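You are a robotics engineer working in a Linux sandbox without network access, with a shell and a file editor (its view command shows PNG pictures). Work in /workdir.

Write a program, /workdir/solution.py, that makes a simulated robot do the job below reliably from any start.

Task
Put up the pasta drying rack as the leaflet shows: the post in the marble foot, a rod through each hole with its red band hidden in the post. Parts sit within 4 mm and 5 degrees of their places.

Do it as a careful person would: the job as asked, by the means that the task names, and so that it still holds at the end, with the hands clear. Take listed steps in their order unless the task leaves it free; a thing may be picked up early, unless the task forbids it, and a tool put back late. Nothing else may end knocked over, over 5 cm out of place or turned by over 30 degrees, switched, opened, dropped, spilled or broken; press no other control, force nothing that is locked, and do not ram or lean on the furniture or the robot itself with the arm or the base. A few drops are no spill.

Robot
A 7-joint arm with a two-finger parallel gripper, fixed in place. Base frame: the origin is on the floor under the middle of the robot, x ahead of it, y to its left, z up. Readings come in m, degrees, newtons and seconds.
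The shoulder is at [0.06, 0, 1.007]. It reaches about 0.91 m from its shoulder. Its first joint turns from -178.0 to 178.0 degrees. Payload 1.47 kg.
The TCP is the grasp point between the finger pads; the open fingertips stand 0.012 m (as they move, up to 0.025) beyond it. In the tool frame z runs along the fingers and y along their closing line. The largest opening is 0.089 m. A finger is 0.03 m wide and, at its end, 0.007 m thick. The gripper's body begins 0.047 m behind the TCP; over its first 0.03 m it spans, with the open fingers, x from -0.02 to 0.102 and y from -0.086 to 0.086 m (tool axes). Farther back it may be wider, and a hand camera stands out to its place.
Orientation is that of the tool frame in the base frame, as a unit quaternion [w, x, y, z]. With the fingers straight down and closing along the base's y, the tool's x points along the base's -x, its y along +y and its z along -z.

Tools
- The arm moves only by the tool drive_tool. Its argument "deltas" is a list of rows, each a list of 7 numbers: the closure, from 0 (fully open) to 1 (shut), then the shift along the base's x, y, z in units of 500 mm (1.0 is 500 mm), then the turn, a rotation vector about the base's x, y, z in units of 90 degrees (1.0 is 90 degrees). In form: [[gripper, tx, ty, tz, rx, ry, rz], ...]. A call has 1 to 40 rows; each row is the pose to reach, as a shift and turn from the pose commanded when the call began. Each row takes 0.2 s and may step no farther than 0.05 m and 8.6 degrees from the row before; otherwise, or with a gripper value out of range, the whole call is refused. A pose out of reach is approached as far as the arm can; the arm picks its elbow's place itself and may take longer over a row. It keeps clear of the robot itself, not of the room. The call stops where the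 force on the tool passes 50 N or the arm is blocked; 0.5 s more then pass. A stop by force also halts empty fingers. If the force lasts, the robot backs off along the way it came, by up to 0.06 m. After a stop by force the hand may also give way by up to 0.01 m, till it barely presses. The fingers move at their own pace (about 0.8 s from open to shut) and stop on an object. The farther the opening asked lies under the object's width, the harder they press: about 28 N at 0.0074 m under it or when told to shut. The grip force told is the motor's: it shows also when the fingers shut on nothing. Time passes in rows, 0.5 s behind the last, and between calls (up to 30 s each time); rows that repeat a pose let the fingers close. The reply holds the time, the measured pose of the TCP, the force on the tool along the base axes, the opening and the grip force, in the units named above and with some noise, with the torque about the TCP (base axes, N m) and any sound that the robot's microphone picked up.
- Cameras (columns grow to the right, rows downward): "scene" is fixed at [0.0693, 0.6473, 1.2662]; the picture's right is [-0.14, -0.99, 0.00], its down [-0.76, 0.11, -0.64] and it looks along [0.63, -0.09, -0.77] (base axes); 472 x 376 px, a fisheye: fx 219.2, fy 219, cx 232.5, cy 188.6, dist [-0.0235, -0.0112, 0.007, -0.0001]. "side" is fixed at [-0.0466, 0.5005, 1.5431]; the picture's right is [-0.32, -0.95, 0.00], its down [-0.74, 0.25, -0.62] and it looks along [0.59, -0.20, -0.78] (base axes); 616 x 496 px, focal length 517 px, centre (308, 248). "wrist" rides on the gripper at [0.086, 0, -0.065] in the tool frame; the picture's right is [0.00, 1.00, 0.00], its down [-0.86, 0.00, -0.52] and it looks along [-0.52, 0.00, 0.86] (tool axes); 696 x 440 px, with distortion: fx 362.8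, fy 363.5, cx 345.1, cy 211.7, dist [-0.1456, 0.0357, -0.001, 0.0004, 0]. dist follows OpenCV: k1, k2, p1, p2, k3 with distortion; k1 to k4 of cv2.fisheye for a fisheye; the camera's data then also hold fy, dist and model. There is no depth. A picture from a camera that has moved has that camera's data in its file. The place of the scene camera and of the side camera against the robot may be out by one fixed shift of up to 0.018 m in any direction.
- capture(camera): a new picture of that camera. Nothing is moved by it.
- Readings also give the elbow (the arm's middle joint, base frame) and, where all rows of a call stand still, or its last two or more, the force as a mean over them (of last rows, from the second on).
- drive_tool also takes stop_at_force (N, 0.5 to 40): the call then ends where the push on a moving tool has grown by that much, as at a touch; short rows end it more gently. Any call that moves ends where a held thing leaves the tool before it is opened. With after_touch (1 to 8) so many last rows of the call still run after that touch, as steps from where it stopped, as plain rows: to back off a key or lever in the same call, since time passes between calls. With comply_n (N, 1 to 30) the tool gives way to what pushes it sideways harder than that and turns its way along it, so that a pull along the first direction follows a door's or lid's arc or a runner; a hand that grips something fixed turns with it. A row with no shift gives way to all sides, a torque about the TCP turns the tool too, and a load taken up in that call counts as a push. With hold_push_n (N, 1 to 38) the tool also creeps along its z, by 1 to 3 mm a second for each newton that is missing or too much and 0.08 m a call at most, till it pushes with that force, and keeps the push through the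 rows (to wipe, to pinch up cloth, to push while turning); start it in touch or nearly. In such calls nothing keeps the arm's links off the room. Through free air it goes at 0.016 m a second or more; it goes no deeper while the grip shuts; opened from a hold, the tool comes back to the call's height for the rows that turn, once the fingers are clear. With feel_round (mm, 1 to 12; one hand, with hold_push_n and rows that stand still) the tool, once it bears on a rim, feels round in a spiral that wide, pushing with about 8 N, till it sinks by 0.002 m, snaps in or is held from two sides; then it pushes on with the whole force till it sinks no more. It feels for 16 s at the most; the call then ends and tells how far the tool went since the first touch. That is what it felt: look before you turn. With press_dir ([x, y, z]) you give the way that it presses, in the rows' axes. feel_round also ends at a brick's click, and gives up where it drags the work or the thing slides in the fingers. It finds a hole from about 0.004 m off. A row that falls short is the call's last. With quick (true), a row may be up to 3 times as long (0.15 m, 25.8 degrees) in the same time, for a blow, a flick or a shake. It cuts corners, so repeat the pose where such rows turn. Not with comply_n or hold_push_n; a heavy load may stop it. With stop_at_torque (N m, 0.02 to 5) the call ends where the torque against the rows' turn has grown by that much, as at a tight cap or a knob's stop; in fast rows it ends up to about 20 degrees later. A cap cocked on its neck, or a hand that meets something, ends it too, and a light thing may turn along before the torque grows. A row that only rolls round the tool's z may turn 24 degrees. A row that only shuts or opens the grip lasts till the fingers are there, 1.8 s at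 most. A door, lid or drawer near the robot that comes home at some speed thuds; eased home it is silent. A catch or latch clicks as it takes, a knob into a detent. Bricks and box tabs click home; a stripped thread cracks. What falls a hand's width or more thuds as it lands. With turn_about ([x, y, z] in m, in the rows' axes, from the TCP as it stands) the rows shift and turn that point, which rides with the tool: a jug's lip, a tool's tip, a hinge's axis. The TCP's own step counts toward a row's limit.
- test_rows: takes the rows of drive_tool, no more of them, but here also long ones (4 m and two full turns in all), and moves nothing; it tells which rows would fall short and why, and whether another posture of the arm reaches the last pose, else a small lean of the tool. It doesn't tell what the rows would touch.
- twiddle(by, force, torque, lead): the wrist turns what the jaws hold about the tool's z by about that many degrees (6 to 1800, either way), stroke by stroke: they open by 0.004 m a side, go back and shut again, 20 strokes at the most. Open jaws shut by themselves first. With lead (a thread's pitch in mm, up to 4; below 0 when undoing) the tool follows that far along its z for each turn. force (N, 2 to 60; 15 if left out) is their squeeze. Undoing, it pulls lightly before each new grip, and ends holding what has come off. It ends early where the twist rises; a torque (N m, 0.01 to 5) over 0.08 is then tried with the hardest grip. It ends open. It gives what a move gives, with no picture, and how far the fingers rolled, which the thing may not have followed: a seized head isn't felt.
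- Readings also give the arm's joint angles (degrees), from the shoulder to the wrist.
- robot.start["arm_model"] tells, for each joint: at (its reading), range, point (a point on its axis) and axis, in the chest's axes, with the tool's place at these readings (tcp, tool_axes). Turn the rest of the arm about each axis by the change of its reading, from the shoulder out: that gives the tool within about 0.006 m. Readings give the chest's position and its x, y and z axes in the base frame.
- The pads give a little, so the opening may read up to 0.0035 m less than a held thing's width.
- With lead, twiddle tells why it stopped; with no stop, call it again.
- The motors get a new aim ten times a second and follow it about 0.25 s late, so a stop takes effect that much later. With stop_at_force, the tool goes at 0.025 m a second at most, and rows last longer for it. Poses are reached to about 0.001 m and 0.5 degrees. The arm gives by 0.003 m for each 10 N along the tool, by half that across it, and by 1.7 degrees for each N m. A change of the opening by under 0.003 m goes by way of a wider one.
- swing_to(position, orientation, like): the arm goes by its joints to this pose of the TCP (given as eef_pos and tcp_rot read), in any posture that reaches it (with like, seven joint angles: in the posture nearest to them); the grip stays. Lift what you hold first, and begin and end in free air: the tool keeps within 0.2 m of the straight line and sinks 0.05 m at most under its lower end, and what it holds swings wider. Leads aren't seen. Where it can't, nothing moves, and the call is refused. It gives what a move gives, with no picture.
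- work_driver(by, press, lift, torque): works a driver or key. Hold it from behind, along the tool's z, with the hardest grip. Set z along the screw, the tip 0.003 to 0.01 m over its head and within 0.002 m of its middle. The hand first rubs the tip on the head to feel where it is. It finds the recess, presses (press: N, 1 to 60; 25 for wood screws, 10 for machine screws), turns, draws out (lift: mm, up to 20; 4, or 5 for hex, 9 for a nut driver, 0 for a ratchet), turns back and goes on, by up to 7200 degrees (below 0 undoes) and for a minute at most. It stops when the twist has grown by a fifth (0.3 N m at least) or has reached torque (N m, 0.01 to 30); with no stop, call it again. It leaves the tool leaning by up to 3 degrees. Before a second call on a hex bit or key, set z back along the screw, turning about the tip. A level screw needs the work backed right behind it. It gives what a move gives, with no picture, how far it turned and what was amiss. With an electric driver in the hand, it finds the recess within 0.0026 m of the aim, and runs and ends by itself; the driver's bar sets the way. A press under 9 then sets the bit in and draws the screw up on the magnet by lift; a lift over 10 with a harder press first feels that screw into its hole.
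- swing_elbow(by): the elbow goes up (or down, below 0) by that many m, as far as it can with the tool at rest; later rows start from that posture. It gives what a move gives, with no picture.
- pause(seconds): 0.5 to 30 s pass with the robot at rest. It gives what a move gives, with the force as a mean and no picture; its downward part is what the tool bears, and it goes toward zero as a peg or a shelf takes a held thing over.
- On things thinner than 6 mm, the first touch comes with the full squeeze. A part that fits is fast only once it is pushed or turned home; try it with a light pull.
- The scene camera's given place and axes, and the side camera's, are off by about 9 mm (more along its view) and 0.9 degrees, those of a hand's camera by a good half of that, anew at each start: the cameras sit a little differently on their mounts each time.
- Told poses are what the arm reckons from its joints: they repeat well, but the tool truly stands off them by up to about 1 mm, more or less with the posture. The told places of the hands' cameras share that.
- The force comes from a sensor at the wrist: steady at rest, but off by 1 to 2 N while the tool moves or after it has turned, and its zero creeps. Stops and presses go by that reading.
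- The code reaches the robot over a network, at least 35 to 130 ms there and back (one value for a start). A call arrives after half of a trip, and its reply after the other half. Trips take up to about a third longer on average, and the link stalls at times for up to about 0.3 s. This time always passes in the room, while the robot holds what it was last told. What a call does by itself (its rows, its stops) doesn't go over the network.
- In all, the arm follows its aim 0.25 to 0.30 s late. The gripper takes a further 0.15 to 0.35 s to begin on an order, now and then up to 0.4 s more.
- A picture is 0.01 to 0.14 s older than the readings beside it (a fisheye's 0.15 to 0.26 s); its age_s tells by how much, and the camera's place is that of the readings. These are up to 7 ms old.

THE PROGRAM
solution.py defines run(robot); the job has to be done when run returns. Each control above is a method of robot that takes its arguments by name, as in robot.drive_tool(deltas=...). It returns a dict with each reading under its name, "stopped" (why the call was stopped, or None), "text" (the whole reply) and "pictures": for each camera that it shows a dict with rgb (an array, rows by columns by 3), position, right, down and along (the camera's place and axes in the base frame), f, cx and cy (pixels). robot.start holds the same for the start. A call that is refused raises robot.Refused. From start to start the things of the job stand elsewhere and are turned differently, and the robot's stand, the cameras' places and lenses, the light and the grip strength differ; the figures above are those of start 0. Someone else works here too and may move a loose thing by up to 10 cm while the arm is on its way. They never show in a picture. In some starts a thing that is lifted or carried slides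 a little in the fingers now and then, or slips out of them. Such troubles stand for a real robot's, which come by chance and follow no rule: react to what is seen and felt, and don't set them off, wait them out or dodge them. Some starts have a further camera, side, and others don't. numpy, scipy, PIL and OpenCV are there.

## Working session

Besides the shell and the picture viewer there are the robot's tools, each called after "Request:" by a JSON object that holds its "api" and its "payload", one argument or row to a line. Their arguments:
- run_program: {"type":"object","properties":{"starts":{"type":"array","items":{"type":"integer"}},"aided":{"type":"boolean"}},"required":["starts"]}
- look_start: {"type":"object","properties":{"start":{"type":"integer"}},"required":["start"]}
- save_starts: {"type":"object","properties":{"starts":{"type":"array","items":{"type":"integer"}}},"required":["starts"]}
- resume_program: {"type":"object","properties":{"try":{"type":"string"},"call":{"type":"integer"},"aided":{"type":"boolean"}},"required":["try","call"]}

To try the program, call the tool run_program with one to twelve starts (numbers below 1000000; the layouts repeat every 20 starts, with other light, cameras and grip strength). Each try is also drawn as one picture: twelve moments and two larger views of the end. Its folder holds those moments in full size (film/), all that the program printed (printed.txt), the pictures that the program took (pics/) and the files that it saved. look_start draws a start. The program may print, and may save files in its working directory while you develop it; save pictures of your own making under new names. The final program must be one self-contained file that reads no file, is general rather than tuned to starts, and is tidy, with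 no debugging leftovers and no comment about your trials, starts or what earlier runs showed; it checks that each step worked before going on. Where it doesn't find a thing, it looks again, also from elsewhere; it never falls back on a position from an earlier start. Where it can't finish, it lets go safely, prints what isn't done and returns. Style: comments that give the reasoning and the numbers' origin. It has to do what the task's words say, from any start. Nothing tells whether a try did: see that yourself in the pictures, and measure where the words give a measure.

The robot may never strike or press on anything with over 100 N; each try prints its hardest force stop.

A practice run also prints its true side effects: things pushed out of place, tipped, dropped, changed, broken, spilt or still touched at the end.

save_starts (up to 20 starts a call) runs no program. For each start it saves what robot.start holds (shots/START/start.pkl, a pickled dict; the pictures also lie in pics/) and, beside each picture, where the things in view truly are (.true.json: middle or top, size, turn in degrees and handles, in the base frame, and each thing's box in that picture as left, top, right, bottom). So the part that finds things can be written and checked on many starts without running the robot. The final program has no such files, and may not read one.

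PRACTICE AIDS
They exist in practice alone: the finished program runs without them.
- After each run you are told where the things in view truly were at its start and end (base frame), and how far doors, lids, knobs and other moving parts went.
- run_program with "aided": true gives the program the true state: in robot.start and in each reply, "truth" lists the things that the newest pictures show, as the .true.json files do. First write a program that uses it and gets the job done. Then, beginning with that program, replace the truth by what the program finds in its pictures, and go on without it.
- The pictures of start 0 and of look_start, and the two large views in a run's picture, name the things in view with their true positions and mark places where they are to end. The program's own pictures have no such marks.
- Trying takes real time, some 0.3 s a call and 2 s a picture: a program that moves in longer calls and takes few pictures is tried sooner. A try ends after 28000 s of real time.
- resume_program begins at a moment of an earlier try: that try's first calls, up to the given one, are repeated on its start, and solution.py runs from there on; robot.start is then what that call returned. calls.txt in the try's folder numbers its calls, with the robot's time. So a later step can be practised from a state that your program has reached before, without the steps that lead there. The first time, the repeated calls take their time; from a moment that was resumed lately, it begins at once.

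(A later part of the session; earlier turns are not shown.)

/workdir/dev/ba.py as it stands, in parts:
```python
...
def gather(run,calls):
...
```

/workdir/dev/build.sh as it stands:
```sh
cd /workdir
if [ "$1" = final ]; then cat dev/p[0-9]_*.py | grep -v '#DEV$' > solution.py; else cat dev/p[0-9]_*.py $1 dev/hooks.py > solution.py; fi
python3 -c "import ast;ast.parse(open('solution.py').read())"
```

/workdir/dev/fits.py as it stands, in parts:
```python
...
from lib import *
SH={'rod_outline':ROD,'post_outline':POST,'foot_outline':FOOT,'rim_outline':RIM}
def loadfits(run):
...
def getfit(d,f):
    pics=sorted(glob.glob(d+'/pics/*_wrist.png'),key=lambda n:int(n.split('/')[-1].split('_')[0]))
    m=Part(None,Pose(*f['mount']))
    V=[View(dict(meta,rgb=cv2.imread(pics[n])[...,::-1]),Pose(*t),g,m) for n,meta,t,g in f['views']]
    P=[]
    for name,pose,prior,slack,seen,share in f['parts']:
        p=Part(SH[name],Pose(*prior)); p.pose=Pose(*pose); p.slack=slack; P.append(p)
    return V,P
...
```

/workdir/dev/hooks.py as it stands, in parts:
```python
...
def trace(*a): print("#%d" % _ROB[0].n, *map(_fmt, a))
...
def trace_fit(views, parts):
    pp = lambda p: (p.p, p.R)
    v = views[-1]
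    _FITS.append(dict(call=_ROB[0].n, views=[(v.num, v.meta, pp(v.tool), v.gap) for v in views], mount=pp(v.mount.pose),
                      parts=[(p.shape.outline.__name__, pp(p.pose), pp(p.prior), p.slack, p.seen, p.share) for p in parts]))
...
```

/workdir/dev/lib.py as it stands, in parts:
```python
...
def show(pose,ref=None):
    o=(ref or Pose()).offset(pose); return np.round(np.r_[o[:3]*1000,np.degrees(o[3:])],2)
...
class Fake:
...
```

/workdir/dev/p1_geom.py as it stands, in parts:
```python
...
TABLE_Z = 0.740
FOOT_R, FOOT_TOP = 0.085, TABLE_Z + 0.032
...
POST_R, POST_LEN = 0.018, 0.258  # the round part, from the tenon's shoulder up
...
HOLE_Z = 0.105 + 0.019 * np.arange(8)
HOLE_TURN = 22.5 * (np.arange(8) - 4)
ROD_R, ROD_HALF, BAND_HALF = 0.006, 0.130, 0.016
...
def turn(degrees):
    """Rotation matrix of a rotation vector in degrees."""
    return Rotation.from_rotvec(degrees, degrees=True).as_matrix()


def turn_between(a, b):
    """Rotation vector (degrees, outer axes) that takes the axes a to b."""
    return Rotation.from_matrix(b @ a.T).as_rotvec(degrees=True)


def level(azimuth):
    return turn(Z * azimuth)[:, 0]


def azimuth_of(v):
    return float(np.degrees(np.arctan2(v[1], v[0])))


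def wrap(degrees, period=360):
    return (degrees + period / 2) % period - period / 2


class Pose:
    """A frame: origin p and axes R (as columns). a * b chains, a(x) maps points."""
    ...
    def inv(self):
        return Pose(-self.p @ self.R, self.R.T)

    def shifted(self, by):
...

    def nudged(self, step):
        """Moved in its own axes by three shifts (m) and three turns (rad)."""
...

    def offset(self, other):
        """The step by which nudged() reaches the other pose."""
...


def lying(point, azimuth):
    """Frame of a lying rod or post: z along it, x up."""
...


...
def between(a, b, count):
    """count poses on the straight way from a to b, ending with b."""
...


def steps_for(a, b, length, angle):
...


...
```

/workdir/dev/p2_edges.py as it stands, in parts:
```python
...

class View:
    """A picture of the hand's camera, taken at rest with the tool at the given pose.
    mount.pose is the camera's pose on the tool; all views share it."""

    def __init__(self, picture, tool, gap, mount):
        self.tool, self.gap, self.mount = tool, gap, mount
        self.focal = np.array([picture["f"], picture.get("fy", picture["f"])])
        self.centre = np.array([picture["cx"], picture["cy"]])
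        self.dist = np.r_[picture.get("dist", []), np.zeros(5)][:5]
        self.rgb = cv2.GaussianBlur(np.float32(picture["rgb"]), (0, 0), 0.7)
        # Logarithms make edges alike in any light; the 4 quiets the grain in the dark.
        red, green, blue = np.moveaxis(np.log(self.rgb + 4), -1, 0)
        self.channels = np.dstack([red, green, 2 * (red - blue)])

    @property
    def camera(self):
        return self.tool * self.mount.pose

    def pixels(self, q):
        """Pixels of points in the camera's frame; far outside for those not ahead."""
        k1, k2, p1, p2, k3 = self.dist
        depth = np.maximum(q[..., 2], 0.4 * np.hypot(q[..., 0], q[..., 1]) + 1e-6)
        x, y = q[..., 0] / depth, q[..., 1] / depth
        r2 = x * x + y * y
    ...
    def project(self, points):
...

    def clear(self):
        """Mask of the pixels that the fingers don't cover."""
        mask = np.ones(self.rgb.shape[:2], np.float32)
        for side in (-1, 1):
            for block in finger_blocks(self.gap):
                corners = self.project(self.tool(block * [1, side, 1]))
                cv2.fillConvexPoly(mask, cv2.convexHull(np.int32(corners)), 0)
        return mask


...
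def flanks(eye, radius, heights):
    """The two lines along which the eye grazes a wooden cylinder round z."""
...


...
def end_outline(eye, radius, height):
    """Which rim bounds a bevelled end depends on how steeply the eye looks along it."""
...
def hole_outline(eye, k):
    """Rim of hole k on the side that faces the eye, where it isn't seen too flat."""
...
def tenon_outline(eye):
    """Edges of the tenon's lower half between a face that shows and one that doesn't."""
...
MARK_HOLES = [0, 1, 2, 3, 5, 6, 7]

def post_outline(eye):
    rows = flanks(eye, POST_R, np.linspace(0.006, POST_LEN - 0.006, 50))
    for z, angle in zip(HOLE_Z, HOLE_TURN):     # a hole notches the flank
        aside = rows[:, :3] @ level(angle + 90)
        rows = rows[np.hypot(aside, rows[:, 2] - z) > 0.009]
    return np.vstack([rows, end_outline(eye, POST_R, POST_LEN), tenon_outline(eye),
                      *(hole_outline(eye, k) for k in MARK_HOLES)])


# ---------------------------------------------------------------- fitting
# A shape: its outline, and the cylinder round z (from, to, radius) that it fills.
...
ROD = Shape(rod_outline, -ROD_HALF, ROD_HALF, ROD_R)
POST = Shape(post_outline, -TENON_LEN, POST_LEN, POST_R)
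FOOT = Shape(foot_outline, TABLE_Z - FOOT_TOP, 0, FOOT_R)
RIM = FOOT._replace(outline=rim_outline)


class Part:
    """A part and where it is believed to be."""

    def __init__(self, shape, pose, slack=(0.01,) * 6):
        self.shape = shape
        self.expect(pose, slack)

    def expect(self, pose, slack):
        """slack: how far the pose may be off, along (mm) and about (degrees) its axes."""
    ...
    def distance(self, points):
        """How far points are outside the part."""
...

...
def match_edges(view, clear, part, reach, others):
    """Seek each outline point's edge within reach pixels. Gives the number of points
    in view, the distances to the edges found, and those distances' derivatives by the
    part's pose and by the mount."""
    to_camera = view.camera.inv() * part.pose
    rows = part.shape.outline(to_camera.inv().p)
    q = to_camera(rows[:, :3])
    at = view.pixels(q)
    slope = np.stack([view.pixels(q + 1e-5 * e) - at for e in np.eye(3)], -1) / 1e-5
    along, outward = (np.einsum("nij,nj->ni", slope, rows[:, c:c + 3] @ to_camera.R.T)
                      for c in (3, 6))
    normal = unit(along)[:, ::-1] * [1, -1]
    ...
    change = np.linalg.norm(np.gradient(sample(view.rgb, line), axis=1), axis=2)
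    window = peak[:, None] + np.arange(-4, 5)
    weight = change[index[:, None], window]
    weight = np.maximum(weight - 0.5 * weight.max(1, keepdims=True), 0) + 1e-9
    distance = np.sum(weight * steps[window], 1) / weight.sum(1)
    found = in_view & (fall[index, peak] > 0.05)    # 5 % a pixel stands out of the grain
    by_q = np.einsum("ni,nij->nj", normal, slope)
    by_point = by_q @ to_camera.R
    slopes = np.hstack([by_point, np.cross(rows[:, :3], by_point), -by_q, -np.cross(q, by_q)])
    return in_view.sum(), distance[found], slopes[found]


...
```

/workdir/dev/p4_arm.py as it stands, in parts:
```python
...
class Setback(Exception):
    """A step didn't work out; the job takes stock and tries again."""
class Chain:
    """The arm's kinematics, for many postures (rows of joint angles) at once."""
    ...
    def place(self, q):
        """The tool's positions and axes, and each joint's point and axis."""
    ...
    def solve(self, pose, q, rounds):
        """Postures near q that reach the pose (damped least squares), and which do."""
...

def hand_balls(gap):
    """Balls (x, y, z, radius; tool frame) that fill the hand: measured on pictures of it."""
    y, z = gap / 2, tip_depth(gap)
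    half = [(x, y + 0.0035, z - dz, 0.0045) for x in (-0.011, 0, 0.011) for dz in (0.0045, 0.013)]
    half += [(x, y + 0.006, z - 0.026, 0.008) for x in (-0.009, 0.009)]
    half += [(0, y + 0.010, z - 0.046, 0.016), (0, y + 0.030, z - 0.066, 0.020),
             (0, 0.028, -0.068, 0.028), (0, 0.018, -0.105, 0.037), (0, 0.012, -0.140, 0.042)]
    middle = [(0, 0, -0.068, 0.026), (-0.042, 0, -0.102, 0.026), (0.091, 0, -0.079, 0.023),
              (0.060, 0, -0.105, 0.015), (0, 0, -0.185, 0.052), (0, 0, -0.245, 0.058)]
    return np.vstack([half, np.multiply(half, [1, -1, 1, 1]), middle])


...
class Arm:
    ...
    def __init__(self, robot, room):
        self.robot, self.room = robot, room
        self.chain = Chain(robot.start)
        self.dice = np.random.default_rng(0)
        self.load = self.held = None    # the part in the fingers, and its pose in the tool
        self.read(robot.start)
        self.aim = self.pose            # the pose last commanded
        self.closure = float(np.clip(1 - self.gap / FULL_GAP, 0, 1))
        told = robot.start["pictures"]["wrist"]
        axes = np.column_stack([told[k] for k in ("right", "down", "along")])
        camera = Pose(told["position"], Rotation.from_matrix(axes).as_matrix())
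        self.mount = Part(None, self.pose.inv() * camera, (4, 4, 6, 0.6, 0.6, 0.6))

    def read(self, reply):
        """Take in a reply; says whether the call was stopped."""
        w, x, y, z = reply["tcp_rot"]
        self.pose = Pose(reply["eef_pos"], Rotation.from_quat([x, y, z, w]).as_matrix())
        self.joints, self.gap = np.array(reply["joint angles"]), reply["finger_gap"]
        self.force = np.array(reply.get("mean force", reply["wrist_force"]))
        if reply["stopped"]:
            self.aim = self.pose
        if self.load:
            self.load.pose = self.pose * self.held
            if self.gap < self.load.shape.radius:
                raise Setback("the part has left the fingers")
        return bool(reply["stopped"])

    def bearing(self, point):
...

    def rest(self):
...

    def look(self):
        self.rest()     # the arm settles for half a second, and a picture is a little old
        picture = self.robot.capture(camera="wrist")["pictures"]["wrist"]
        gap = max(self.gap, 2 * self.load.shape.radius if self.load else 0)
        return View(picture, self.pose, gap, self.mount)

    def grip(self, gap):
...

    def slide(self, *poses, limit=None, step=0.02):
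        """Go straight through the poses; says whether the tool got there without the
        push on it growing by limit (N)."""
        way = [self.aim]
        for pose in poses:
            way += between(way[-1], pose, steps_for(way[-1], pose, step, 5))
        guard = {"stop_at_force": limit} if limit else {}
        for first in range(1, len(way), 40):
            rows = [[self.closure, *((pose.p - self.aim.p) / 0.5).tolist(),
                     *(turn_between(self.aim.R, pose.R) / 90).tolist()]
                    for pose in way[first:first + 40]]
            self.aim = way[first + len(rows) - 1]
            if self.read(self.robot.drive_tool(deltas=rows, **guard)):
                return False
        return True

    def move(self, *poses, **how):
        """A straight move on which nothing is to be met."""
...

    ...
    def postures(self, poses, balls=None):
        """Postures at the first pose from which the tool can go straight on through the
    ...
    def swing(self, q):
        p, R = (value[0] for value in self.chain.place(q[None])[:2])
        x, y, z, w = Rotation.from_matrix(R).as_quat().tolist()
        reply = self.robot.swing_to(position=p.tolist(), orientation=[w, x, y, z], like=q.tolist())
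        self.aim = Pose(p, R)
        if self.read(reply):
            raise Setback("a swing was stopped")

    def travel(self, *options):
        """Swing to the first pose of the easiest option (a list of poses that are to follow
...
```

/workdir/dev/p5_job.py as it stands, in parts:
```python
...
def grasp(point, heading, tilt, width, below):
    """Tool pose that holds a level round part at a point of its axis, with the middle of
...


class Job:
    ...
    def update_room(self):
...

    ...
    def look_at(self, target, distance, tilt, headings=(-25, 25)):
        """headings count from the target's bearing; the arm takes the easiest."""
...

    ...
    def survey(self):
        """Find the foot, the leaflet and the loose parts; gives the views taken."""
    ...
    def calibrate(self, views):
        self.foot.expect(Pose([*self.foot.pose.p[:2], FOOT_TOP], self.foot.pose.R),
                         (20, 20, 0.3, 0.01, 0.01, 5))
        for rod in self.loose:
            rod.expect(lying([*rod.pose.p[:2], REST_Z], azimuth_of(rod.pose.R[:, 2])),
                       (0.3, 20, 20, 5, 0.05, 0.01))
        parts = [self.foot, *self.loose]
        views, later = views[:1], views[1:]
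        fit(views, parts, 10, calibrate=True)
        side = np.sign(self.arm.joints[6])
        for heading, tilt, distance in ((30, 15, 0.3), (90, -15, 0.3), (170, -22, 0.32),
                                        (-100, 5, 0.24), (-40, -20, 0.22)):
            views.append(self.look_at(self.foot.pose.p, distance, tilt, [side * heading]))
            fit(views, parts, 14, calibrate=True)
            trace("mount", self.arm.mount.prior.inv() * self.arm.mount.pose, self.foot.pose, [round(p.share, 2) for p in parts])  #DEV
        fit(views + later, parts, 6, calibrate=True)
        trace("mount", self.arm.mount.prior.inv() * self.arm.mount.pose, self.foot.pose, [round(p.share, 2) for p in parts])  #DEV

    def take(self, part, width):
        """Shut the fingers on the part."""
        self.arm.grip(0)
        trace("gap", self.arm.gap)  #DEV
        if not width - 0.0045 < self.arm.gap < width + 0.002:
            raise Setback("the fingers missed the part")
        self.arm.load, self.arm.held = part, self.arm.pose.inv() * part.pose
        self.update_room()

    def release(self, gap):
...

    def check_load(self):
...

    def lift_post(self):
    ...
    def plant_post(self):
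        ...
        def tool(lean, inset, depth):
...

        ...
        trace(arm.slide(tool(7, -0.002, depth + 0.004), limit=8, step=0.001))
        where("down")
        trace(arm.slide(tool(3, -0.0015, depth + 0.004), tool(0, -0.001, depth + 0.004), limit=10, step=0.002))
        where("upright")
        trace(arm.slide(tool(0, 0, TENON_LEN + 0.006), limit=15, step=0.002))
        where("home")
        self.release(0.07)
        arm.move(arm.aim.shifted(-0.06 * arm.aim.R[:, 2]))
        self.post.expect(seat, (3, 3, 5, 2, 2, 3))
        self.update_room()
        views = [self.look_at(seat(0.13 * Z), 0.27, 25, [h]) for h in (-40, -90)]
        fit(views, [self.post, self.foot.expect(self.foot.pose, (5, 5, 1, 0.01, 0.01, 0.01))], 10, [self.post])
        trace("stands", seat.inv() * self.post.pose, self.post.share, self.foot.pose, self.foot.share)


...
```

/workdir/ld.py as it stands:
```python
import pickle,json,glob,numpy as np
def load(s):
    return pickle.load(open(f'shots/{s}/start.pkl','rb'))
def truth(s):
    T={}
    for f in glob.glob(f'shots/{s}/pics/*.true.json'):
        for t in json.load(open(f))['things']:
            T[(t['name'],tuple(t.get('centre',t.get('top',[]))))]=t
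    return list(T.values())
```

```bash
cd /workdir && grep travel runs/005_start2/printed.txt && cat > dev/ba2.py <<'E'
from ba import *
from ld import load
import re
data,parts,m0=gather('005',[24,61])
Q=[np.array(list(map(float,re.search(r'\[(.*)\]',l).group(1).split()))) for l in open(glob.glob('/workdir/runs/005*')[0]+'/printed.txt') if 'travel' in l]
Q=np.array([Q[i] for i in (1,3,4,5,6,7,2,11,12)])
ch=Chain(load(2)); p,R,pts,axs=ch.place(Q)
for (v,tc,cs),pp in zip(data,p): print(np.round((v.tool.p-pp)*1000))
nom=data[0][0].tool.inv()*data[0][1]
nP,nV=len(parts),len(data)
# gravity torque approx
com=np.stack([(pts[:,0]+pts[:,3])/2,(pts[:,3]+pts[:,5])/2,(pts[:,5]+p)/2],1); ms=np.array([2.3,1.6,2.2])
tau=np.zeros((nV,7))
for j in range(7):
    for l in range(3):
        if j<=(2,4,6)[l]: tau[:,j]+=np.sum(np.cross(com[:,l]-pts[:,j],-9.8*ms[l]*Z)*axs[:,j],1)
print(tau.round(1))
for name,mode,sj,sg,sb,sv in (('tool+j',0,1,1e-4,1e-4,1e-3),('cam+j',1,1,1e-4,1e-4,1e-3),('tool+j+g',0,1,1,1e-4,1e-3),('cam+j+g',1,1,1,1e-4,1e-3),('tool+j+base',0,1,1e-4,1,1e-3),('cam+j+base',1,1,1e-4,1,1e-3),('tool+j+v',0,1,1e-4,1e-4,.5),('cam+j+v',1,1,1e-4,1e-4,.5)):
    sig=np.r_[[.01]*3,[.02]*3,[0.004*sj]*7,[0.0005*sg]*7,[0.004*sb]*2,np.concatenate([p.slack for p in parts]),np.tile([.0005]*3+[.002]*3,nV)*sv]
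    def res(u,pr=False):
        x=u*sig; r=[]
        M=m0.nudged(x[:6]); PP=[p.prior.nudged(x[22+6*i:28+6*i]) for i,p in enumerate(parts)]
        for j,(v,tc,cs) in enumerate(data):
            T=(tc*nom.inv() if mode else v.tool); e=x[22+6*nP+6*j:][:6]
            dq=x[6:13]+x[13:20]*tau[j]
            T=Pose(T.p+dq@np.cross(axs[j],T.p-pts[j]),turn(np.degrees(dq@axs[j]))@T.R)
            T=Pose(Z)*Pose(R=turn(np.degrees([*x[20:22],0])))*Pose(-Z)*T
            T=Pose(T.p+e[:3],turn(np.degrees(e[3:]))@T.R)
            C=(T*M).inv()
            r.append(np.concatenate([np.sum((v.pixels((C*PP[i])(c[:,:3]))-c[:,3:5])*c[:,5:7],1) for i,c in cs]))
            if pr and sv>.1: print('   ',np.round(e[:3]*1000,2),np.round(np.degrees(e[3:]),2),round(r[-1].std(),2))
        if pr: print(name,'rms',np.concatenate(r).std().round(3),'mount',show(M,nom),'dq',np.degrees(x[6:22]).round(3),'\n   foot',show(PP[0]),'last',show(PP[-1]))
        return np.r_[np.concatenate(r),u*0.5]
    u=least_squares(res,np.zeros(len(sig)),method='lm').x; res(u,True)
E
time python3 dev/ba2.py
```

```text
#0 travel 1 0.13 [-105 -13 105 65 6 120 142] 1
#3 travel 1 0.12 [-49 -13 38 85 5 108 141] 1
#6 travel 1 0.03 [-63 -7 21 83 0 108 147] 1
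#9 travel 0 0.11 [-5 -22 -2 144 11 47 132] 1
#12 travel 0 0.05 [-14 -1 25 117 -15 67 106] 1
#15 travel 0 0.15 [7 -29 -2 147 -10 40 20] 1
#18 travel 0 0.15 [-45 2 51 123 -7 56 -71] 1
#21 travel 0 0.14 [-15 22 10 99 7 75 -149] 1
#24 travel 1 0.03 [-31 8 -6 107 1 63 -129] 1
#28 travel 0 0.49 [-25 45 -9 75 -12 89 149] 1
#36 travel 0 0.74 [-23 -20 19 150 92 25 85] 2
#54 travel 0 0.29 [21 -28 0 134 -24 62 -111] 2
#58 travel 0 0.09 [66 3 -44 100 -20 86 -65] 1
[-3. -4. -5.]
[-3. -7.  3.]
[-2.  0. -2.]
[-5. -2. -7.]
[-6. -8. -4.]
[-6. -5. -5.]
[-3.  5.  4.]
[-5. -4. -3.]
[-3.  1. -6.]
[[ 0.   6.2  1.8  9.7  0.2  0.7  0. ]
 [ 0.   8.1 -0.  11.1 -0.2  1.3 -0.1]
 [ 0.  12.1  0.1 10.8  0.5  0.6  0.2]
 [ 0.   7.1 -0.3 11.7  0.1  1.7  0.1]
 [ 0.   8.7 -0.4 10.4  0.1  0.8  0.1]
 [ 0.  17.3 -1.   9.9 -0.4  0.  -0.1]
 [ 0.   9.8  0.5  9.9  0.1  0.6  0. ]
 [ 0.   7.3 -0.4 11.7  0.8  1.2  0.3]
 [ 0.   9.7  0.5 10.8  1.   0.4  0.3]]
tool+j rms 0.349 mount [-5.49 -6.47 -7.35 -0.17  1.34 -1.08] dq [-0.086 -0.109 -0.048 -0.099 -0.261 -0.221  1.995  0.    -0.     0.     0.    -0.     0.    -0.     0.     0.   ] 
   foot [516.18   8.78 771.75   0.     0.     0.11] last [ 516.42    9.68  772.82   -0.06    0.15 -179.13]
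cam+j rms 0.315 mount [-2.15 -5.59 -8.25 -0.25  0.51  0.28] dq [ 0.094 -0.002 -0.012 -0.172 -0.271 -0.097  0.705  0.    -0.     0.     0.     0.     0.    -0.    -0.     0.   ] 
   foot [515.76  10.96 772.16   0.     0.01   0.09] last [ 515.92   10.95  773.56    0.06   -0.06 -179.11]
tool+j+g rms 0.321 mount [-5.16 -7.19 -6.55 -0.18  1.18 -0.76] dq [ 0.136 -0.089 -0.034 -0.497 -0.261 -0.24   1.628  0.    -0.004  0.023  0.033 -0.006  0.032 -0.031  0.    -0.   ] 
   foot [516.67  10.44 771.19   0.     0.     0.34] last [ 516.82   11.05  772.03    0.06    0.13 -178.89]
cam+j+g rms 0.313 mount [-2.51 -5.71 -7.96 -0.24  0.61  0.12] dq [ 0.116 -0.039  0.011 -0.439 -0.283 -0.069  0.923  0.     0.003  0.009  0.022  0.031  0.004  0.033 -0.     0.   ] 
   foot [515.79  11.18 771.99   0.     0.01   0.11] last [ 515.82   11.18  773.3     0.06   -0.03 -179.11]
tool+j+base rms 0.346 mount [-5.63 -6.53 -7.54 -0.19  1.38 -1.12] dq [ 0.101 -0.129 -0.051 -0.128 -0.26  -0.196  2.049  0.    -0.     0.     0.    -0.     0.    -0.     0.024  0.11 ] 
   foot [515.82  10.34 771.23   0.     0.     0.28] last [ 516.02   11.31  772.18   -0.2     0.21 -178.93]
cam+j+base rms 0.31 mount [-2.33 -5.65 -8.48 -0.28  0.56  0.23] dq [ 0.103 -0.028 -0.02  -0.215 -0.265 -0.064  0.781  0.     0.    -0.     0.    -0.    -0.     0.    -0.08   0.148] 
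   foot [515.36  10.65 771.46   0.     0.01   0.07] last [ 515.47   10.8   772.69   -0.12   -0.13 -179.09]
    [-0.01  0.25  0.41] [ 0.09 -0.07 -0.07] 0.17
    [-0.03 -0.01 -0.49] [ 0.02  0.07 -0.01] 0.33
    [ 0.08 -0.05  0.03] [-0.03 -0.04  0.01] 0.26
    [-0.05 -0.05 -0.35] [ 0.   -0.07  0.  ] 0.21
    [-0.05  0.   -0.1 ] [0.02 0.01 0.09] 0.32
    [0.19 0.19 0.03] [ 0.01 -0.06 -0.02] 0.29
    [-0.08 -0.13  0.35] [-0.04  0.01  0.  ] 0.21
    [-0.06 -0.31 -0.05] [-0.05  0.   -0.03] 0.38
    [-0.01  0.13  0.13] [-0.01  0.02  0.01] 0.25
tool+j+v rms 0.263 mount [-2.26 -6.   -7.43 -0.07  0.26  0.71] dq [ 0.074 -0.076 -0.027 -0.157 -0.244 -0.183  0.042  0.    -0.     0.    -0.    -0.     0.    -0.    -0.    -0.   ] 
   foot [516.55  10.02 771.6    0.     0.01   0.16] last [ 516.34   10.34  773.06    0.06    0.12 -179.05]
    [-0.19  0.21 -0.01] [0.   0.02 0.  ] 0.18
    [ 0.07 -0.29 -0.27] [-0.01  0.04 -0.04] 0.33
    [0.02 0.1  0.03] [-0.03 -0.01 -0.04] 0.26
    [-0.15  0.04 -0.22] [ 0.01 -0.04 -0.06] 0.21
    [0.22 0.06 0.  ] [-0.03 -0.02  0.07] 0.32
    [ 0.27  0.03 -0.15] [ 0.   -0.06  0.05] 0.29
    [-0.06 -0.12  0.28] [-0.03 -0.04  0.01] 0.21
    [-0.2  -0.16 -0.2 ] [ 0.03  0.02 -0.03] 0.38
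    [0.01 0.14 0.27] [-0.04  0.05  0.01] 0.25
cam+j+v rms 0.263 mount [-1.38 -5.87 -8.15 -0.27  0.21  0.87] dq [ 0.062 -0.046 -0.021 -0.111 -0.28  -0.172 -0.018  0.    -0.    -0.     0.    -0.     0.    -0.    -0.    -0.   ] 
   foot [516.1   10.41 771.67   0.     0.01   0.12] last [ 515.93   10.65  773.13    0.08    0.1  -179.15]
real	0m42.542s
user	0m43.272s
sys	0m0.244s
```

```bash
cd /workdir
python3 - <<'E'
s=open('dev/p2_edges.py').read()
a=s.index('class View:'); b=s.index('        self.focal =')
s=s[:a]+'''class View:
    """A picture of the hand's camera, taken with the arm at rest."""

    def __init__(self, picture, stance, gap, mount):
        self.stance, self.gap, self.mount = stance, gap, mount
        # What calibrating leaves unexplained, such as the rounding of the readings.
        self.jitter = Unknown(np.r_[[0.00025] * 3, np.radians([0.06] * 3)])
'''+s[b:]
s=s.replace('''        return self.tool * self.mount.pose
''','''        return self.stance.tool * self.mount.pose.nudged(self.jitter.off)
''').replace('self.project(self.tool(block','self.project(self.stance.tool(block')
a=s.index('class Part:'); b=s.index('    @property\n    def share')
s=s[:a]+'''class Unknown:
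    """Numbers to be fitted: off from what was expected, by about slack at most."""

    def __init__(self, slack):
        self.slack, self.off = np.array(slack), np.zeros(len(slack))

    def correct(self, step):
        self.off = self.off + step


class Part(Unknown):
    """A part and where it is believed to be."""

    def __init__(self, shape, pose, slack=(0.01,) * 6):
        self.shape = shape
        self.expect(pose, slack)

    def expect(self, pose, slack):
        """slack: how far the pose may be off, along (mm) and about (degrees) its axes."""
        super().__init__(np.r_[np.array(slack[:3]) / 1000, np.radians(slack[3:])])
        self.pose = self.prior = pose
        self.seen = self.agree = 0
        return self

    def correct(self, step):
        super().correct(step)
        self.pose = self.prior.nudged(self.off)

'''+s[b:]
s=s.replace('''part's pose and by the mount."""''','''part's pose and by the camera's."""''')
a=s.index('    slopes = np.hstack([by_point')
s=s[:a]+'''    by_part = np.hstack([by_point, np.cross(rows[:, :3], by_point)])
    by_camera = -np.hstack([by_q, np.cross(q, by_q)])
    return in_view.sum(), distance[found], by_part[found], by_camera[found]


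def fit(views, parts, reach, others=(), calibrate=False):
    """Move the parts till their outlines lie on the pictures' edges: Gauss-Newton with a
    shrinking search. others may hide them. To calibrate, the camera's mount and the
    joints' zeros are fitted too."""
    unknowns = list(parts)
    if calibrate:
        unknowns += [views[0].mount, views[0].stance.zeros, *(view.jitter for view in views)]
    stiffness = np.concatenate([u.slack ** -2.0 for u in unknowns])
    columns = dict(zip(unknowns, np.split(np.arange(len(stiffness)),
                                          np.cumsum([len(u.slack) for u in unknowns]))))
    clear = [view.clear() for view in views]
    for span in np.round(2 * np.r_[reach, np.geomspace(reach, 2, 6), 2, 2]) / 2:
        normal = np.diag(stiffness)
        pull = -stiffness * np.concatenate([u.off for u in unknowns])
        for part in parts:
            part.seen = part.agree = 0
            for view, mask in zip(views, clear):
                seen, miss, by_part, by_camera = match_edges(view, mask, part, span, others)
                terms = {part: by_part}
                if calibrate:
                    terms[view.mount] = terms[view.jitter] = by_camera
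                    terms[view.stance.zeros] = by_camera @ view.stance.twists(view.camera).T
                at = np.concatenate([columns[u] for u in terms])
                slopes = np.hstack(list(terms.values()))
                weighted = slopes.T / (1 + (miss / (0.5 * span)) ** 2) ** 2
                normal[np.ix_(at, at)] += weighted @ slopes
                pull[at] += weighted @ miss
                part.seen += seen
                part.agree += np.sum(np.abs(miss) < 1.2)
        steps = np.linalg.solve(normal, pull)
        for u in unknowns:
            u.correct(steps[columns[u]])
    trace_fit(views, parts)  #DEV


'''
open('dev/p2_edges.py','w').write(s)

s=open('dev/p4_arm.py').read()
s=s.replace('''def hand_balls(gap):''','''class Stance(namedtuple("Stance", "told points axes zeros")):
    """The arm at one moment: the tool's pose as told, and each joint's point and axis.
    zeros.off is how far the joints truly stand from their readings (rad)."""

    def twists(self, frame):
        """How a frame on the tool shifts and turns, in its own axes, with each joint."""
        axes = self.axes @ frame.R
        return np.hstack([np.cross(frame.inv()(self.points), axes), axes])

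    @property
    def error(self):
        """Takes a told pose of the tool to the true one."""
        return Pose().nudged(self.zeros.off @ self.twists(Pose()))

    @property
    def tool(self):
        return self.error * self.told


def hand_balls(gap):''')
a=s.index('        self.read(robot.start)'); b=s.index('        self.closure = float(np.clip(1 - self.gap')
s=s[:a]+'''        # The first joint's zero only turns the whole room, the last one's the mount.
        self.zeros = Unknown(np.radians([0.01, 0.2, 0.2, 0.2, 0.2, 0.2, 0.01]))
        self.read(robot.start)
        self.order = self.stance.told   # the pose last commanded
'''+s[b:]
s=s.replace("(4, 4, 6, 0.6, 0.6, 0.6))\n","""(5, 5, 8, 0.8, 0.8, 0.8))

    @property
    def pose(self):
        return self.stance.tool

    @property
    def aim(self):
        return self.stance.error * self.order
""")
a=s.index('        self.pose = Pose(reply["eef_pos"]'); b=s.index('        if self.load:\n            self.load.pose')
s=s[:a]+'''        told = Pose(reply["eef_pos"], Rotation.from_quat([x, y, z, w]).as_matrix())
        self.joints, self.gap = np.array(reply["joint angles"]), reply["finger_gap"]
        _, _, points, axes = self.chain.place(self.joints[None])
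        self.stance = Stance(told, points[0], axes[0], self.zeros)
        self.force = np.array(reply.get("mean force", reply["wrist_force"]))
        self.moment = np.array(reply["moment"])
        if reply["stopped"]:
            self.order = told
'''+s[b:]
s=s.replace("View(picture, self.pose, gap","View(picture, self.stance, gap")
a=s.index('        way = [self.aim]'); b=s.index('            if self.read(self.robot.drive_tool(deltas=rows')
s=s[:a]+'''        way = [self.order]
        for pose in poses:
            pose = self.stance.error.inv() * pose
            way += between(way[-1], pose, steps_for(way[-1], pose, step, 5))
        guard = {"stop_at_force": limit} if limit else {}
        for first in range(1, len(way), 40):
            rows = [[self.closure, *((pose.p - self.order.p) / 0.5).tolist(),
                     *(turn_between(self.order.R, pose.R) / 90).tolist()]
                    for pose in way[first:first + 40]]
            self.order = way[first + len(rows) - 1]
'''+s[b:]
a=s.index('        p, R = (value[0] for value'); b=s.index('        if self.read(reply):')
s=s[:a]+'''        p, R, points, axes = (value[0] for value in self.chain.place(q[None]))
        order = Stance(None, points, axes, self.zeros).error.inv() * Pose(p, R)
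        x, y, z, w = Rotation.from_matrix(order.R).as_quat().tolist()
        reply = self.robot.swing_to(position=order.p.tolist(), orientation=[w, x, y, z],
                                    like=q.tolist())
        self.order = order
'''+s[b:]
open('dev/p4_arm.py','w').write(s)

s=open('dev/hooks.py').read()
s=s.replace("(v.num, v.meta, pp(v.tool), v.gap)","(v.num, v.meta, (pp(v.stance.told), v.stance.points, v.stance.axes, v.jitter.off), v.gap)").replace("mount=pp(v.mount.pose),","mount=pp(v.mount.pose), mount0=pp(v.mount.prior), zeros=v.stance.zeros.off,")
open('dev/hooks.py','w').write(s)
s=open('dev/fits.py').read()
s=s.replace("""    V=[View(dict(meta,rgb=cv2.imread(pics[n])[...,::-1]),Pose(*t),g,m) for n,meta,t,g in f['views']]
""","""    z=Unknown(np.radians([0.01, 0.2, 0.2, 0.2, 0.2, 0.2, 0.01])); z.off=f['zeros']
    V=[View(dict(meta,rgb=cv2.imread(pics[n])[...,::-1]),Stance(Pose(*t[0]),t[1],t[2],z),g,m) for n,meta,t,g in f['views']]
    for v,x in zip(V,f['views']): v.jitter.off=x[2][3]
""").replace("p.slack=slack;","p.slack=slack; p.off=p.prior.offset(p.pose);")
s=s.replace("SH={'rod_outline':ROD,'post_outline':POST,'foot_outline':FOOT,'rim_outline':RIM}","SH={v.outline.__name__:v for v in list(globals().values()) if isinstance(v,Shape)}")
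open('dev/fits.py','w').write(s)
E
cat > dev/t10.py <<'E'
from lib import *
from ld import *
import time
for s in map(int,sys.argv[1:]):
    st=load(s); T=truth(s)
    ft=[t for t in T if t['name']=='marble foot'][0]; lf=[t for t in T if t['name']=='leaflet'][0]
    job=Job(Fake(st)); arm=job.arm; room=job.room; room.floor=TABLE_Z
    foot=Part(FOOT,Pose([*ft['centre'][:2],FOOT_TOP],turn(Z*(ft['yaw']+90))))
    post=Part(POST,foot.pose*Pose(R=turn(Z*180)))
    h=lf['yaw']+90; room.leaflet=Pose(np.r_[lf['centre'][:2],TABLE_Z]-0.097*level(h),turn(Z*h))
    room.parts=[foot,post]
    held=grasp(-0.05*X,0,20,0.012,0.007).inv()*lying([0,0,0],0)
    arm.load=Part(ROD,Pose()); arm.held=held; arm.gap=0.012
    print('start',s,'r',round(np.linalg.norm((foot.pose.p-arm.chain.shoulder)[:2]),2))
    for k in range(8):
        out=[]
        for side in (0,180):
            seat=post.pose*lying(HOLE_Z[k]*Z,HOLE_TURN[k]+side)
            rel=wrap(azimuth_of(seat.R[:,2])-arm.bearing(foot.pose.p))
            if abs(rel)>125: continue
            r=[]
            for roll in (0,-20,-40,20,40):
                P=[seat*Pose(-b*Z,turn(Z*roll))*held.inv() for b in (0.173,0)]
                f=arm.postures(P)
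                hb=hand_balls(0.024)
                cl=min((room.distance(p(hb[:,:3]))-hb[:,3]).min() for p in P)
                r.append('%s/%d'%(round(f[0][0],1) if f else '-',cl*1000))
            out.append('%4d: '%rel+' '.join(r))
        print(k,' | '.join(out))
        room.parts.append(Part(ROD,seat))
E
time python3 dev/t10.py 1 16 2 0
```

```text
Traceback (most recent call last):
  File "/workdir/dev/t10.py", line 6, in <module>
    ft=[t for t in T if t['name']=='marble foot'][0]; lf=[t for t in T if t['name']=='leaflet'][0]
                                                         ~~~~~~~~~~~~~~~~~~~~~~~~~~~~~~~~~~~~~~^^^
IndexError: list index out of range

real	0m0.482s
user	0m0.520s
sys	0m0.080s
```

```bash
cd /workdir && python3 - <<'E'
s=open('dev/t10.py').read()
s=s.replace("; lf=[t for t in T if t['name']=='leaflet'][0]","").replace("h=lf['yaw']+90; room.leaflet=Pose(np.r_[lf['centre'][:2],TABLE_Z]-0.097*level(h),turn(Z*h))","h=ft['yaw']+90; room.leaflet=Pose(np.r_[ft['centre'][:2],TABLE_Z]+0.15*level(h),turn(Z*h))")
open('dev/t10.py','w').write(s)
E
time python3 dev/t10.py 1 12 15 16 2 0
```

```text
start 1 r 0.41
0   88: 0.1/7 0.2/18 0.5/17 0.1/18 0.1/17 |  -91: 0.3/7 0.3/18 0.3/17 0.3/18 0.4/17
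1  111: 0.2/5 0.2/2 0.3/0 0.1/9 -/15 |  -68: 0.3/5 0.3/2 0.4/0 0.3/9 0.9/15
2  -46: 0.4/5 0.4/2 0.4/0 1.2/9 1.3/15
3  -23: 1.1/5 0.4/2 0.4/0 2.9/9 -/15
4   -1: -/5 -/2 -/0 -/9 -/15
5   21: 0.4/5 2.7/2 3.5/0 0.1/9 0.1/15
6   43: 0.1/5 0.3/2 2.0/0 0.1/9 0.1/15
7 -113: 0.3/5 -/2 -/0 0.3/9 0.3/15 |   66: 0.1/5 0.2/2 0.5/0 0.1/9 0.1/15
start 12 r 0.41
0   95: 0.2/7 0.2/18 0.4/17 0.1/18 0.2/17 |  -84: 0.3/7 0.3/18 0.3/17 0.3/18 0.5/17
1  118: 0.2/5 0.2/2 0.3/0 0.2/9 -/15 |  -61: 0.3/5 0.3/2 0.4/0 0.5/9 1.5/15
2  -39: 0.4/5 0.4/2 0.4/0 1.9/9 3.2/15
3  -16: 1.5/5 0.6/2 0.5/0 3.4/9 -/15
4    5: -/5 -/2 -/0 -/9 2.0/15
5   28: 0.2/5 1.3/2 2.7/0 0.1/9 0.1/15
6   50: 0.1/5 0.1/2 1.6/0 0.1/9 0.1/15
7 -106: 0.3/5 0.7/2 -/0 0.3/9 0.3/15 |   73: 0.1/5 0.2/2 0.3/0 0.1/9 0.1/15
start 15 r 0.41
0  102: 0.2/7 0.3/18 0.4/17 0.1/18 2.8/17 |  -77: 0.3/7 0.3/18 0.4/17 0.3/18 0.6/17
1  -54: 0.4/5 0.4/2 0.4/0 0.7/9 1.2/15
2  -32: 0.8/5 0.4/2 0.4/0 2.0/9 -/15
3   -9: 3.9/5 1.7/2 0.6/0 -/9 -/15
4   12: 1.9/5 -/2 -/0 0.5/9 0.2/15
5   35: 0.1/5 0.9/2 2.0/0 0.1/9 0.1/15
6 -122: 0.3/5 -/2 -/0 0.3/9 0.3/15 |   57: 0.1/5 0.2/2 1.0/0 0.1/9 0.1/15
7  -99: 0.3/5 0.3/2 -/0 0.3/9 0.3/15 |   80: 0.2/5 0.2/2 0.3/0 0.1/9 0.1/15
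start 16 r 0.41
0   95: 0.3/7 0.3/18 0.4/17 0.3/18 0.4/17 |  -84: 0.2/7 0.1/18 0.1/17 0.2/18 0.5/17
1  118: 0.3/5 0.3/2 0.3/0 0.4/9 -/15 |  -61: 0.1/5 0.1/2 0.1/0 0.3/9 1.5/15
2  -39: 0.2/5 0.1/2 0.1/0 1.8/9 3.2/15
3  -16: 1.3/5 0.3/2 0.1/0 3.4/9 -/15
4    5: -/5 -/2 -/0 -/9 2.3/15
5   28: 0.5/5 1.5/2 2.6/0 0.4/9 0.5/15
6   50: 0.4/5 0.4/2 1.7/0 0.4/9 0.4/15
7 -106: 0.2/5 0.6/2 -/0 0.2/9 0.3/15 |   73: 0.4/5 0.3/2 0.4/0 0.4/9 0.4/15
start 2 r 0.46
0   88: 0.2/7 0.2/18 0.4/17 0.1/18 1.0/17 |  -91: 0.3/7 0.3/18 3.8/17 0.3/18 0.4/17
1  111: 0.2/5 0.2/2 0.3/0 -/9 -/15 |  -68: 0.3/5 0.4/2 0.4/0 0.3/9 0.6/15
2  -46: 0.4/5 0.4/2 0.4/0 0.7/9 0.9/15
3  -23: 0.8/5 0.5/2 0.5/0 2.2/9 1.9/15
4   -1: 1.8/5 1.5/2 1.0/0 1.4/9 1.1/15
5   21: 0.2/5 1.2/2 2.1/0 0.1/9 0.1/15
6   43: 0.1/5 0.2/2 1.5/0 0.1/9 0.1/15
7 -113: 0.7/5 -/2 -/0 0.3/9 0.3/15 |   66: 0.1/5 0.2/2 0.2/0 0.1/9 0.1/15Traceback (most recent call last):
  File "/workdir/dev/t10.py", line 6, in <module>
    ft=[t for t in T if t['name']=='marble foot'][0]
       ~~~~~~~~~~~~~~~~~~~~~~~~~~~~~~~~~~~~~~~~~~^^^
IndexError: list index out of range

real	0m22.370s
user	0m22.439s
sys	0m0.076s
```

```bash
cd /workdir && python3 - <<'E'
s=open('dev/p2_edges.py').read()
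a=s.index('def post_outline(eye):'); b=s.index('# ---------------------------------------------------------------- fitting')
s=s[:a]+'''def shaft_outline(eye):
    """The post without its tenon, as it stands in the foot."""
    rows = flanks(eye, POST_R, np.linspace(0.006, POST_LEN - 0.006, 50))
    for z, angle in zip(HOLE_Z, HOLE_TURN):     # a hole notches the flank
        aside = rows[:, :3] @ level(angle + 90)
        rows = rows[np.hypot(aside, rows[:, 2] - z) > 0.009]
    return np.vstack([rows, end_outline(eye, POST_R, POST_LEN),
                      *(hole_outline(eye, k) for k in MARK_HOLES)])


def post_outline(eye):
    return np.vstack([shaft_outline(eye), tenon_outline(eye)])


'''+s[b:]
s=s.replace("RIM = FOOT._replace(outline=rim_outline)","SHAFT = POST._replace(outline=shaft_outline, low=0)\nRIM = FOOT._replace(outline=rim_outline)")
open('dev/p2_edges.py','w').write(s)

s=open('dev/p5_job.py').read()
s=s.replace('''((30, 15, 0.3), (90, -15, 0.3), (170, -22, 0.32),
                                        (-100, 5, 0.24), (-40, -20, 0.22))''','''((30, 15, 0.3), (90, 28, 0.28), (170, -22, 0.32),
                                        (-95, 28, 0.28), (-40, -20, 0.22))''')
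s=s.replace('self.arm.mount.prior.inv() * self.arm.mount.pose, self.foot.pose,','self.arm.mount.prior.inv() * self.arm.mount.pose, np.degrees(self.arm.zeros.off).round(2), self.foot.pose,')
s=s.replace('''        views, later = views[:1], views[1:]
        fit(views, parts, 10, calibrate=True)
''','''        for count in range(1, len(views) + 1):
            fit(views[:count], parts, 10, calibrate=True)
''')
a=s.index('        fit(views + later'); b=s.index('    def take(self')
s=s[:a]+'\n'+s[b:]
a=s.index('        self.post.expect(seat, (3, 3, 5, 2, 2, 3))')
s=s[:a]+'''        self.post = Part(SHAFT, seat, (3, 3, 5, 2, 2, 3))
        self.foot = Part(RIM, self.foot.pose, (5, 5, 0.5, 0.01, 0.01, 0.01))
        self.update_room()
        views = [self.look_at(seat(0.13 * Z), 0.27, 25, [h]) for h in (-30, -90)]
        fit(views, [self.post, self.foot], 10, [self.post])
        trace("stands", seat.inv() * self.post.pose, self.post.share, self.foot.pose, self.foot.share)

    def lift_rod(self):
        arm = self.arm
        rod = min(self.loose, key=lambda rod: rod.distance(self.foot.pose.p))

        def way(end):
            heading = azimuth_of(rod.pose.R[:, 2]) + end
            hold = grasp(rod.pose.p + 0.03 * level(heading), heading, 20, 2 * ROD_R, 0.007)
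            return [hold.shifted(0.06 * Z), hold]

        arm.grip(0.028)
        end = (0, 180)[arm.travel(way(0), way(180))]
        fit([arm.look()], [rod.expect(rod.pose, (0.5, 4, 4, 2, 0.1, 0.01))], 12)
        trace("rod", rod.prior.inv() * rod.pose, rod.seen, rod.share)
        above, hold = way(end)
        rod.pose = lying(rod.pose.p, azimuth_of(rod.pose.R[:, 2]) + end)
        arm.move(hold.shifted(0.025 * Z))
        arm.move(hold, limit=6)
        self.loose.remove(rod)
        self.take(rod, 2 * ROD_R)
        self.check_load()
        arm.move(above, step=0.01)

    def hole(self, k, side):
        return self.post.pose * lying(HOLE_Z[k] * Z, HOLE_TURN[k] + side)

    def thread_rod(self, k):
        arm, rod = self.arm, self.arm.load
        mouth = ROD_HALF + POST_R

        def tool(side, back, up=0, aside=0):
            return self.hole(k, side) * Pose([up, aside, -back]) * arm.held.inv()

        def where(name):
            arm.rest()
            seat = self.hole(k, side)
            now = seat.inv() * rod.pose
            trace(name, "tip", 1000 * now(ROD_HALF * Z), now, "lag", arm.aim.inv() * arm.pose, "F", (arm.force @ seat.R).round(2), (arm.moment @ seat.R).round(2))

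        side = (0, 180)[arm.travel(*([tool(s, mouth + 0.015, 0.04, 0.075), tool(s, mouth + 0.012), tool(s, 0)] for s in (0, 180)))]
        view = arm.look()
        fit([view], [rod.expect(rod.pose, (3, 1, 5, 1, 3, 0.01)), self.post.expect(self.post.pose, (1, 1, 0.5, 0.2, 0.2, 0.5)),
                     self.foot.expect(self.foot.pose, (3, 3, 0.5, 0.01, 0.01, 0.01))], 10, [rod, self.post, *self.placed.values()])
        for part in (rod, self.post, self.foot):
            trace("   fit", part.prior.inv() * part.pose, part.seen, part.share)
        arm.held = arm.pose.inv() * rod.pose
        arm.move(tool(side, mouth + 0.012))
        arm.move(tool(side, mouth + 0.006))
        where("before")
        copy = Part(SHAFT, self.post.pose, (1, 1, 0.5, 0.2, 0.2, 0.5))
        fit([arm.look()], [copy, Part(ROD, rod.pose)], 4, [Part(ROD, rod.pose), *self.placed.values()])
        trace("   slit", self.hole(k, side).inv()(copy.pose(HOLE_Z[k] * Z)) * 1000, copy.seen, copy.share)
        for back in (mouth - 0.008, mouth - 0.025, mouth - 0.045, 0.078):
            ok = arm.slide(tool(side, back), limit=4, step=0.003)
            where("in")
            if not ok:
                ok = arm.slide(tool(side, back), limit=3, step=0.003)
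                where("again")
                if not ok:
                    raise Setback("stuck")
        self.release(0.024)
        seat = self.hole(k, side)
        arm.move(arm.aim.shifted(-0.08 * seat.R[:, 2]))
        self.take(rod, 2 * ROD_R)
        self.check_load()
        where("regrip")
        for back in (0.04, 0):
            ok = arm.slide(tool(side, back), limit=4, step=0.004)
            where("in")
            if not ok:
                ok = arm.slide(tool(side, back), limit=3, step=0.003)
                where("again")
        self.placed[k] = rod
        self.release(0.024)
        arm.move(arm.aim.shifted(0.025 * Z), arm.aim.shifted(0.06 * Z - 0.04 * seat.R[:, 2]))
        across = azimuth_of(seat.R[:, 2]) - arm.bearing(seat.p)
        view = self.look_at(seat.p, 0.27, 20, [across + 90, across - 90, across + 60])
        copy = Part(SHAFT, self.post.pose, (1, 1, 0.5, 0.2, 0.2, 0.5))
        fit([view], [copy, *(r.expect(r.pose, (1, 1, 5, 1, 1, 0.01)) for r in self.placed.values())], 10, [copy, *self.placed.values()])
        trace("post", copy.prior.inv() * copy.pose, copy.seen, copy.share)
        for n, r in self.placed.items():
            trace("   sits", n, r.pose.inv()(copy.pose(HOLE_Z[n] * Z)) * -1000, r.seen, r.share)


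def run(robot):
    job = Job(robot)
    job.calibrate(job.survey())
    job.lift_post()
    job.plant_post()
    for k in range(5):
        job.lift_rod()
        job.thread_rod(k)
'''
open('dev/p5_job.py','w').write(s)
E
sh dev/build.sh
```

```text
(no output)
```

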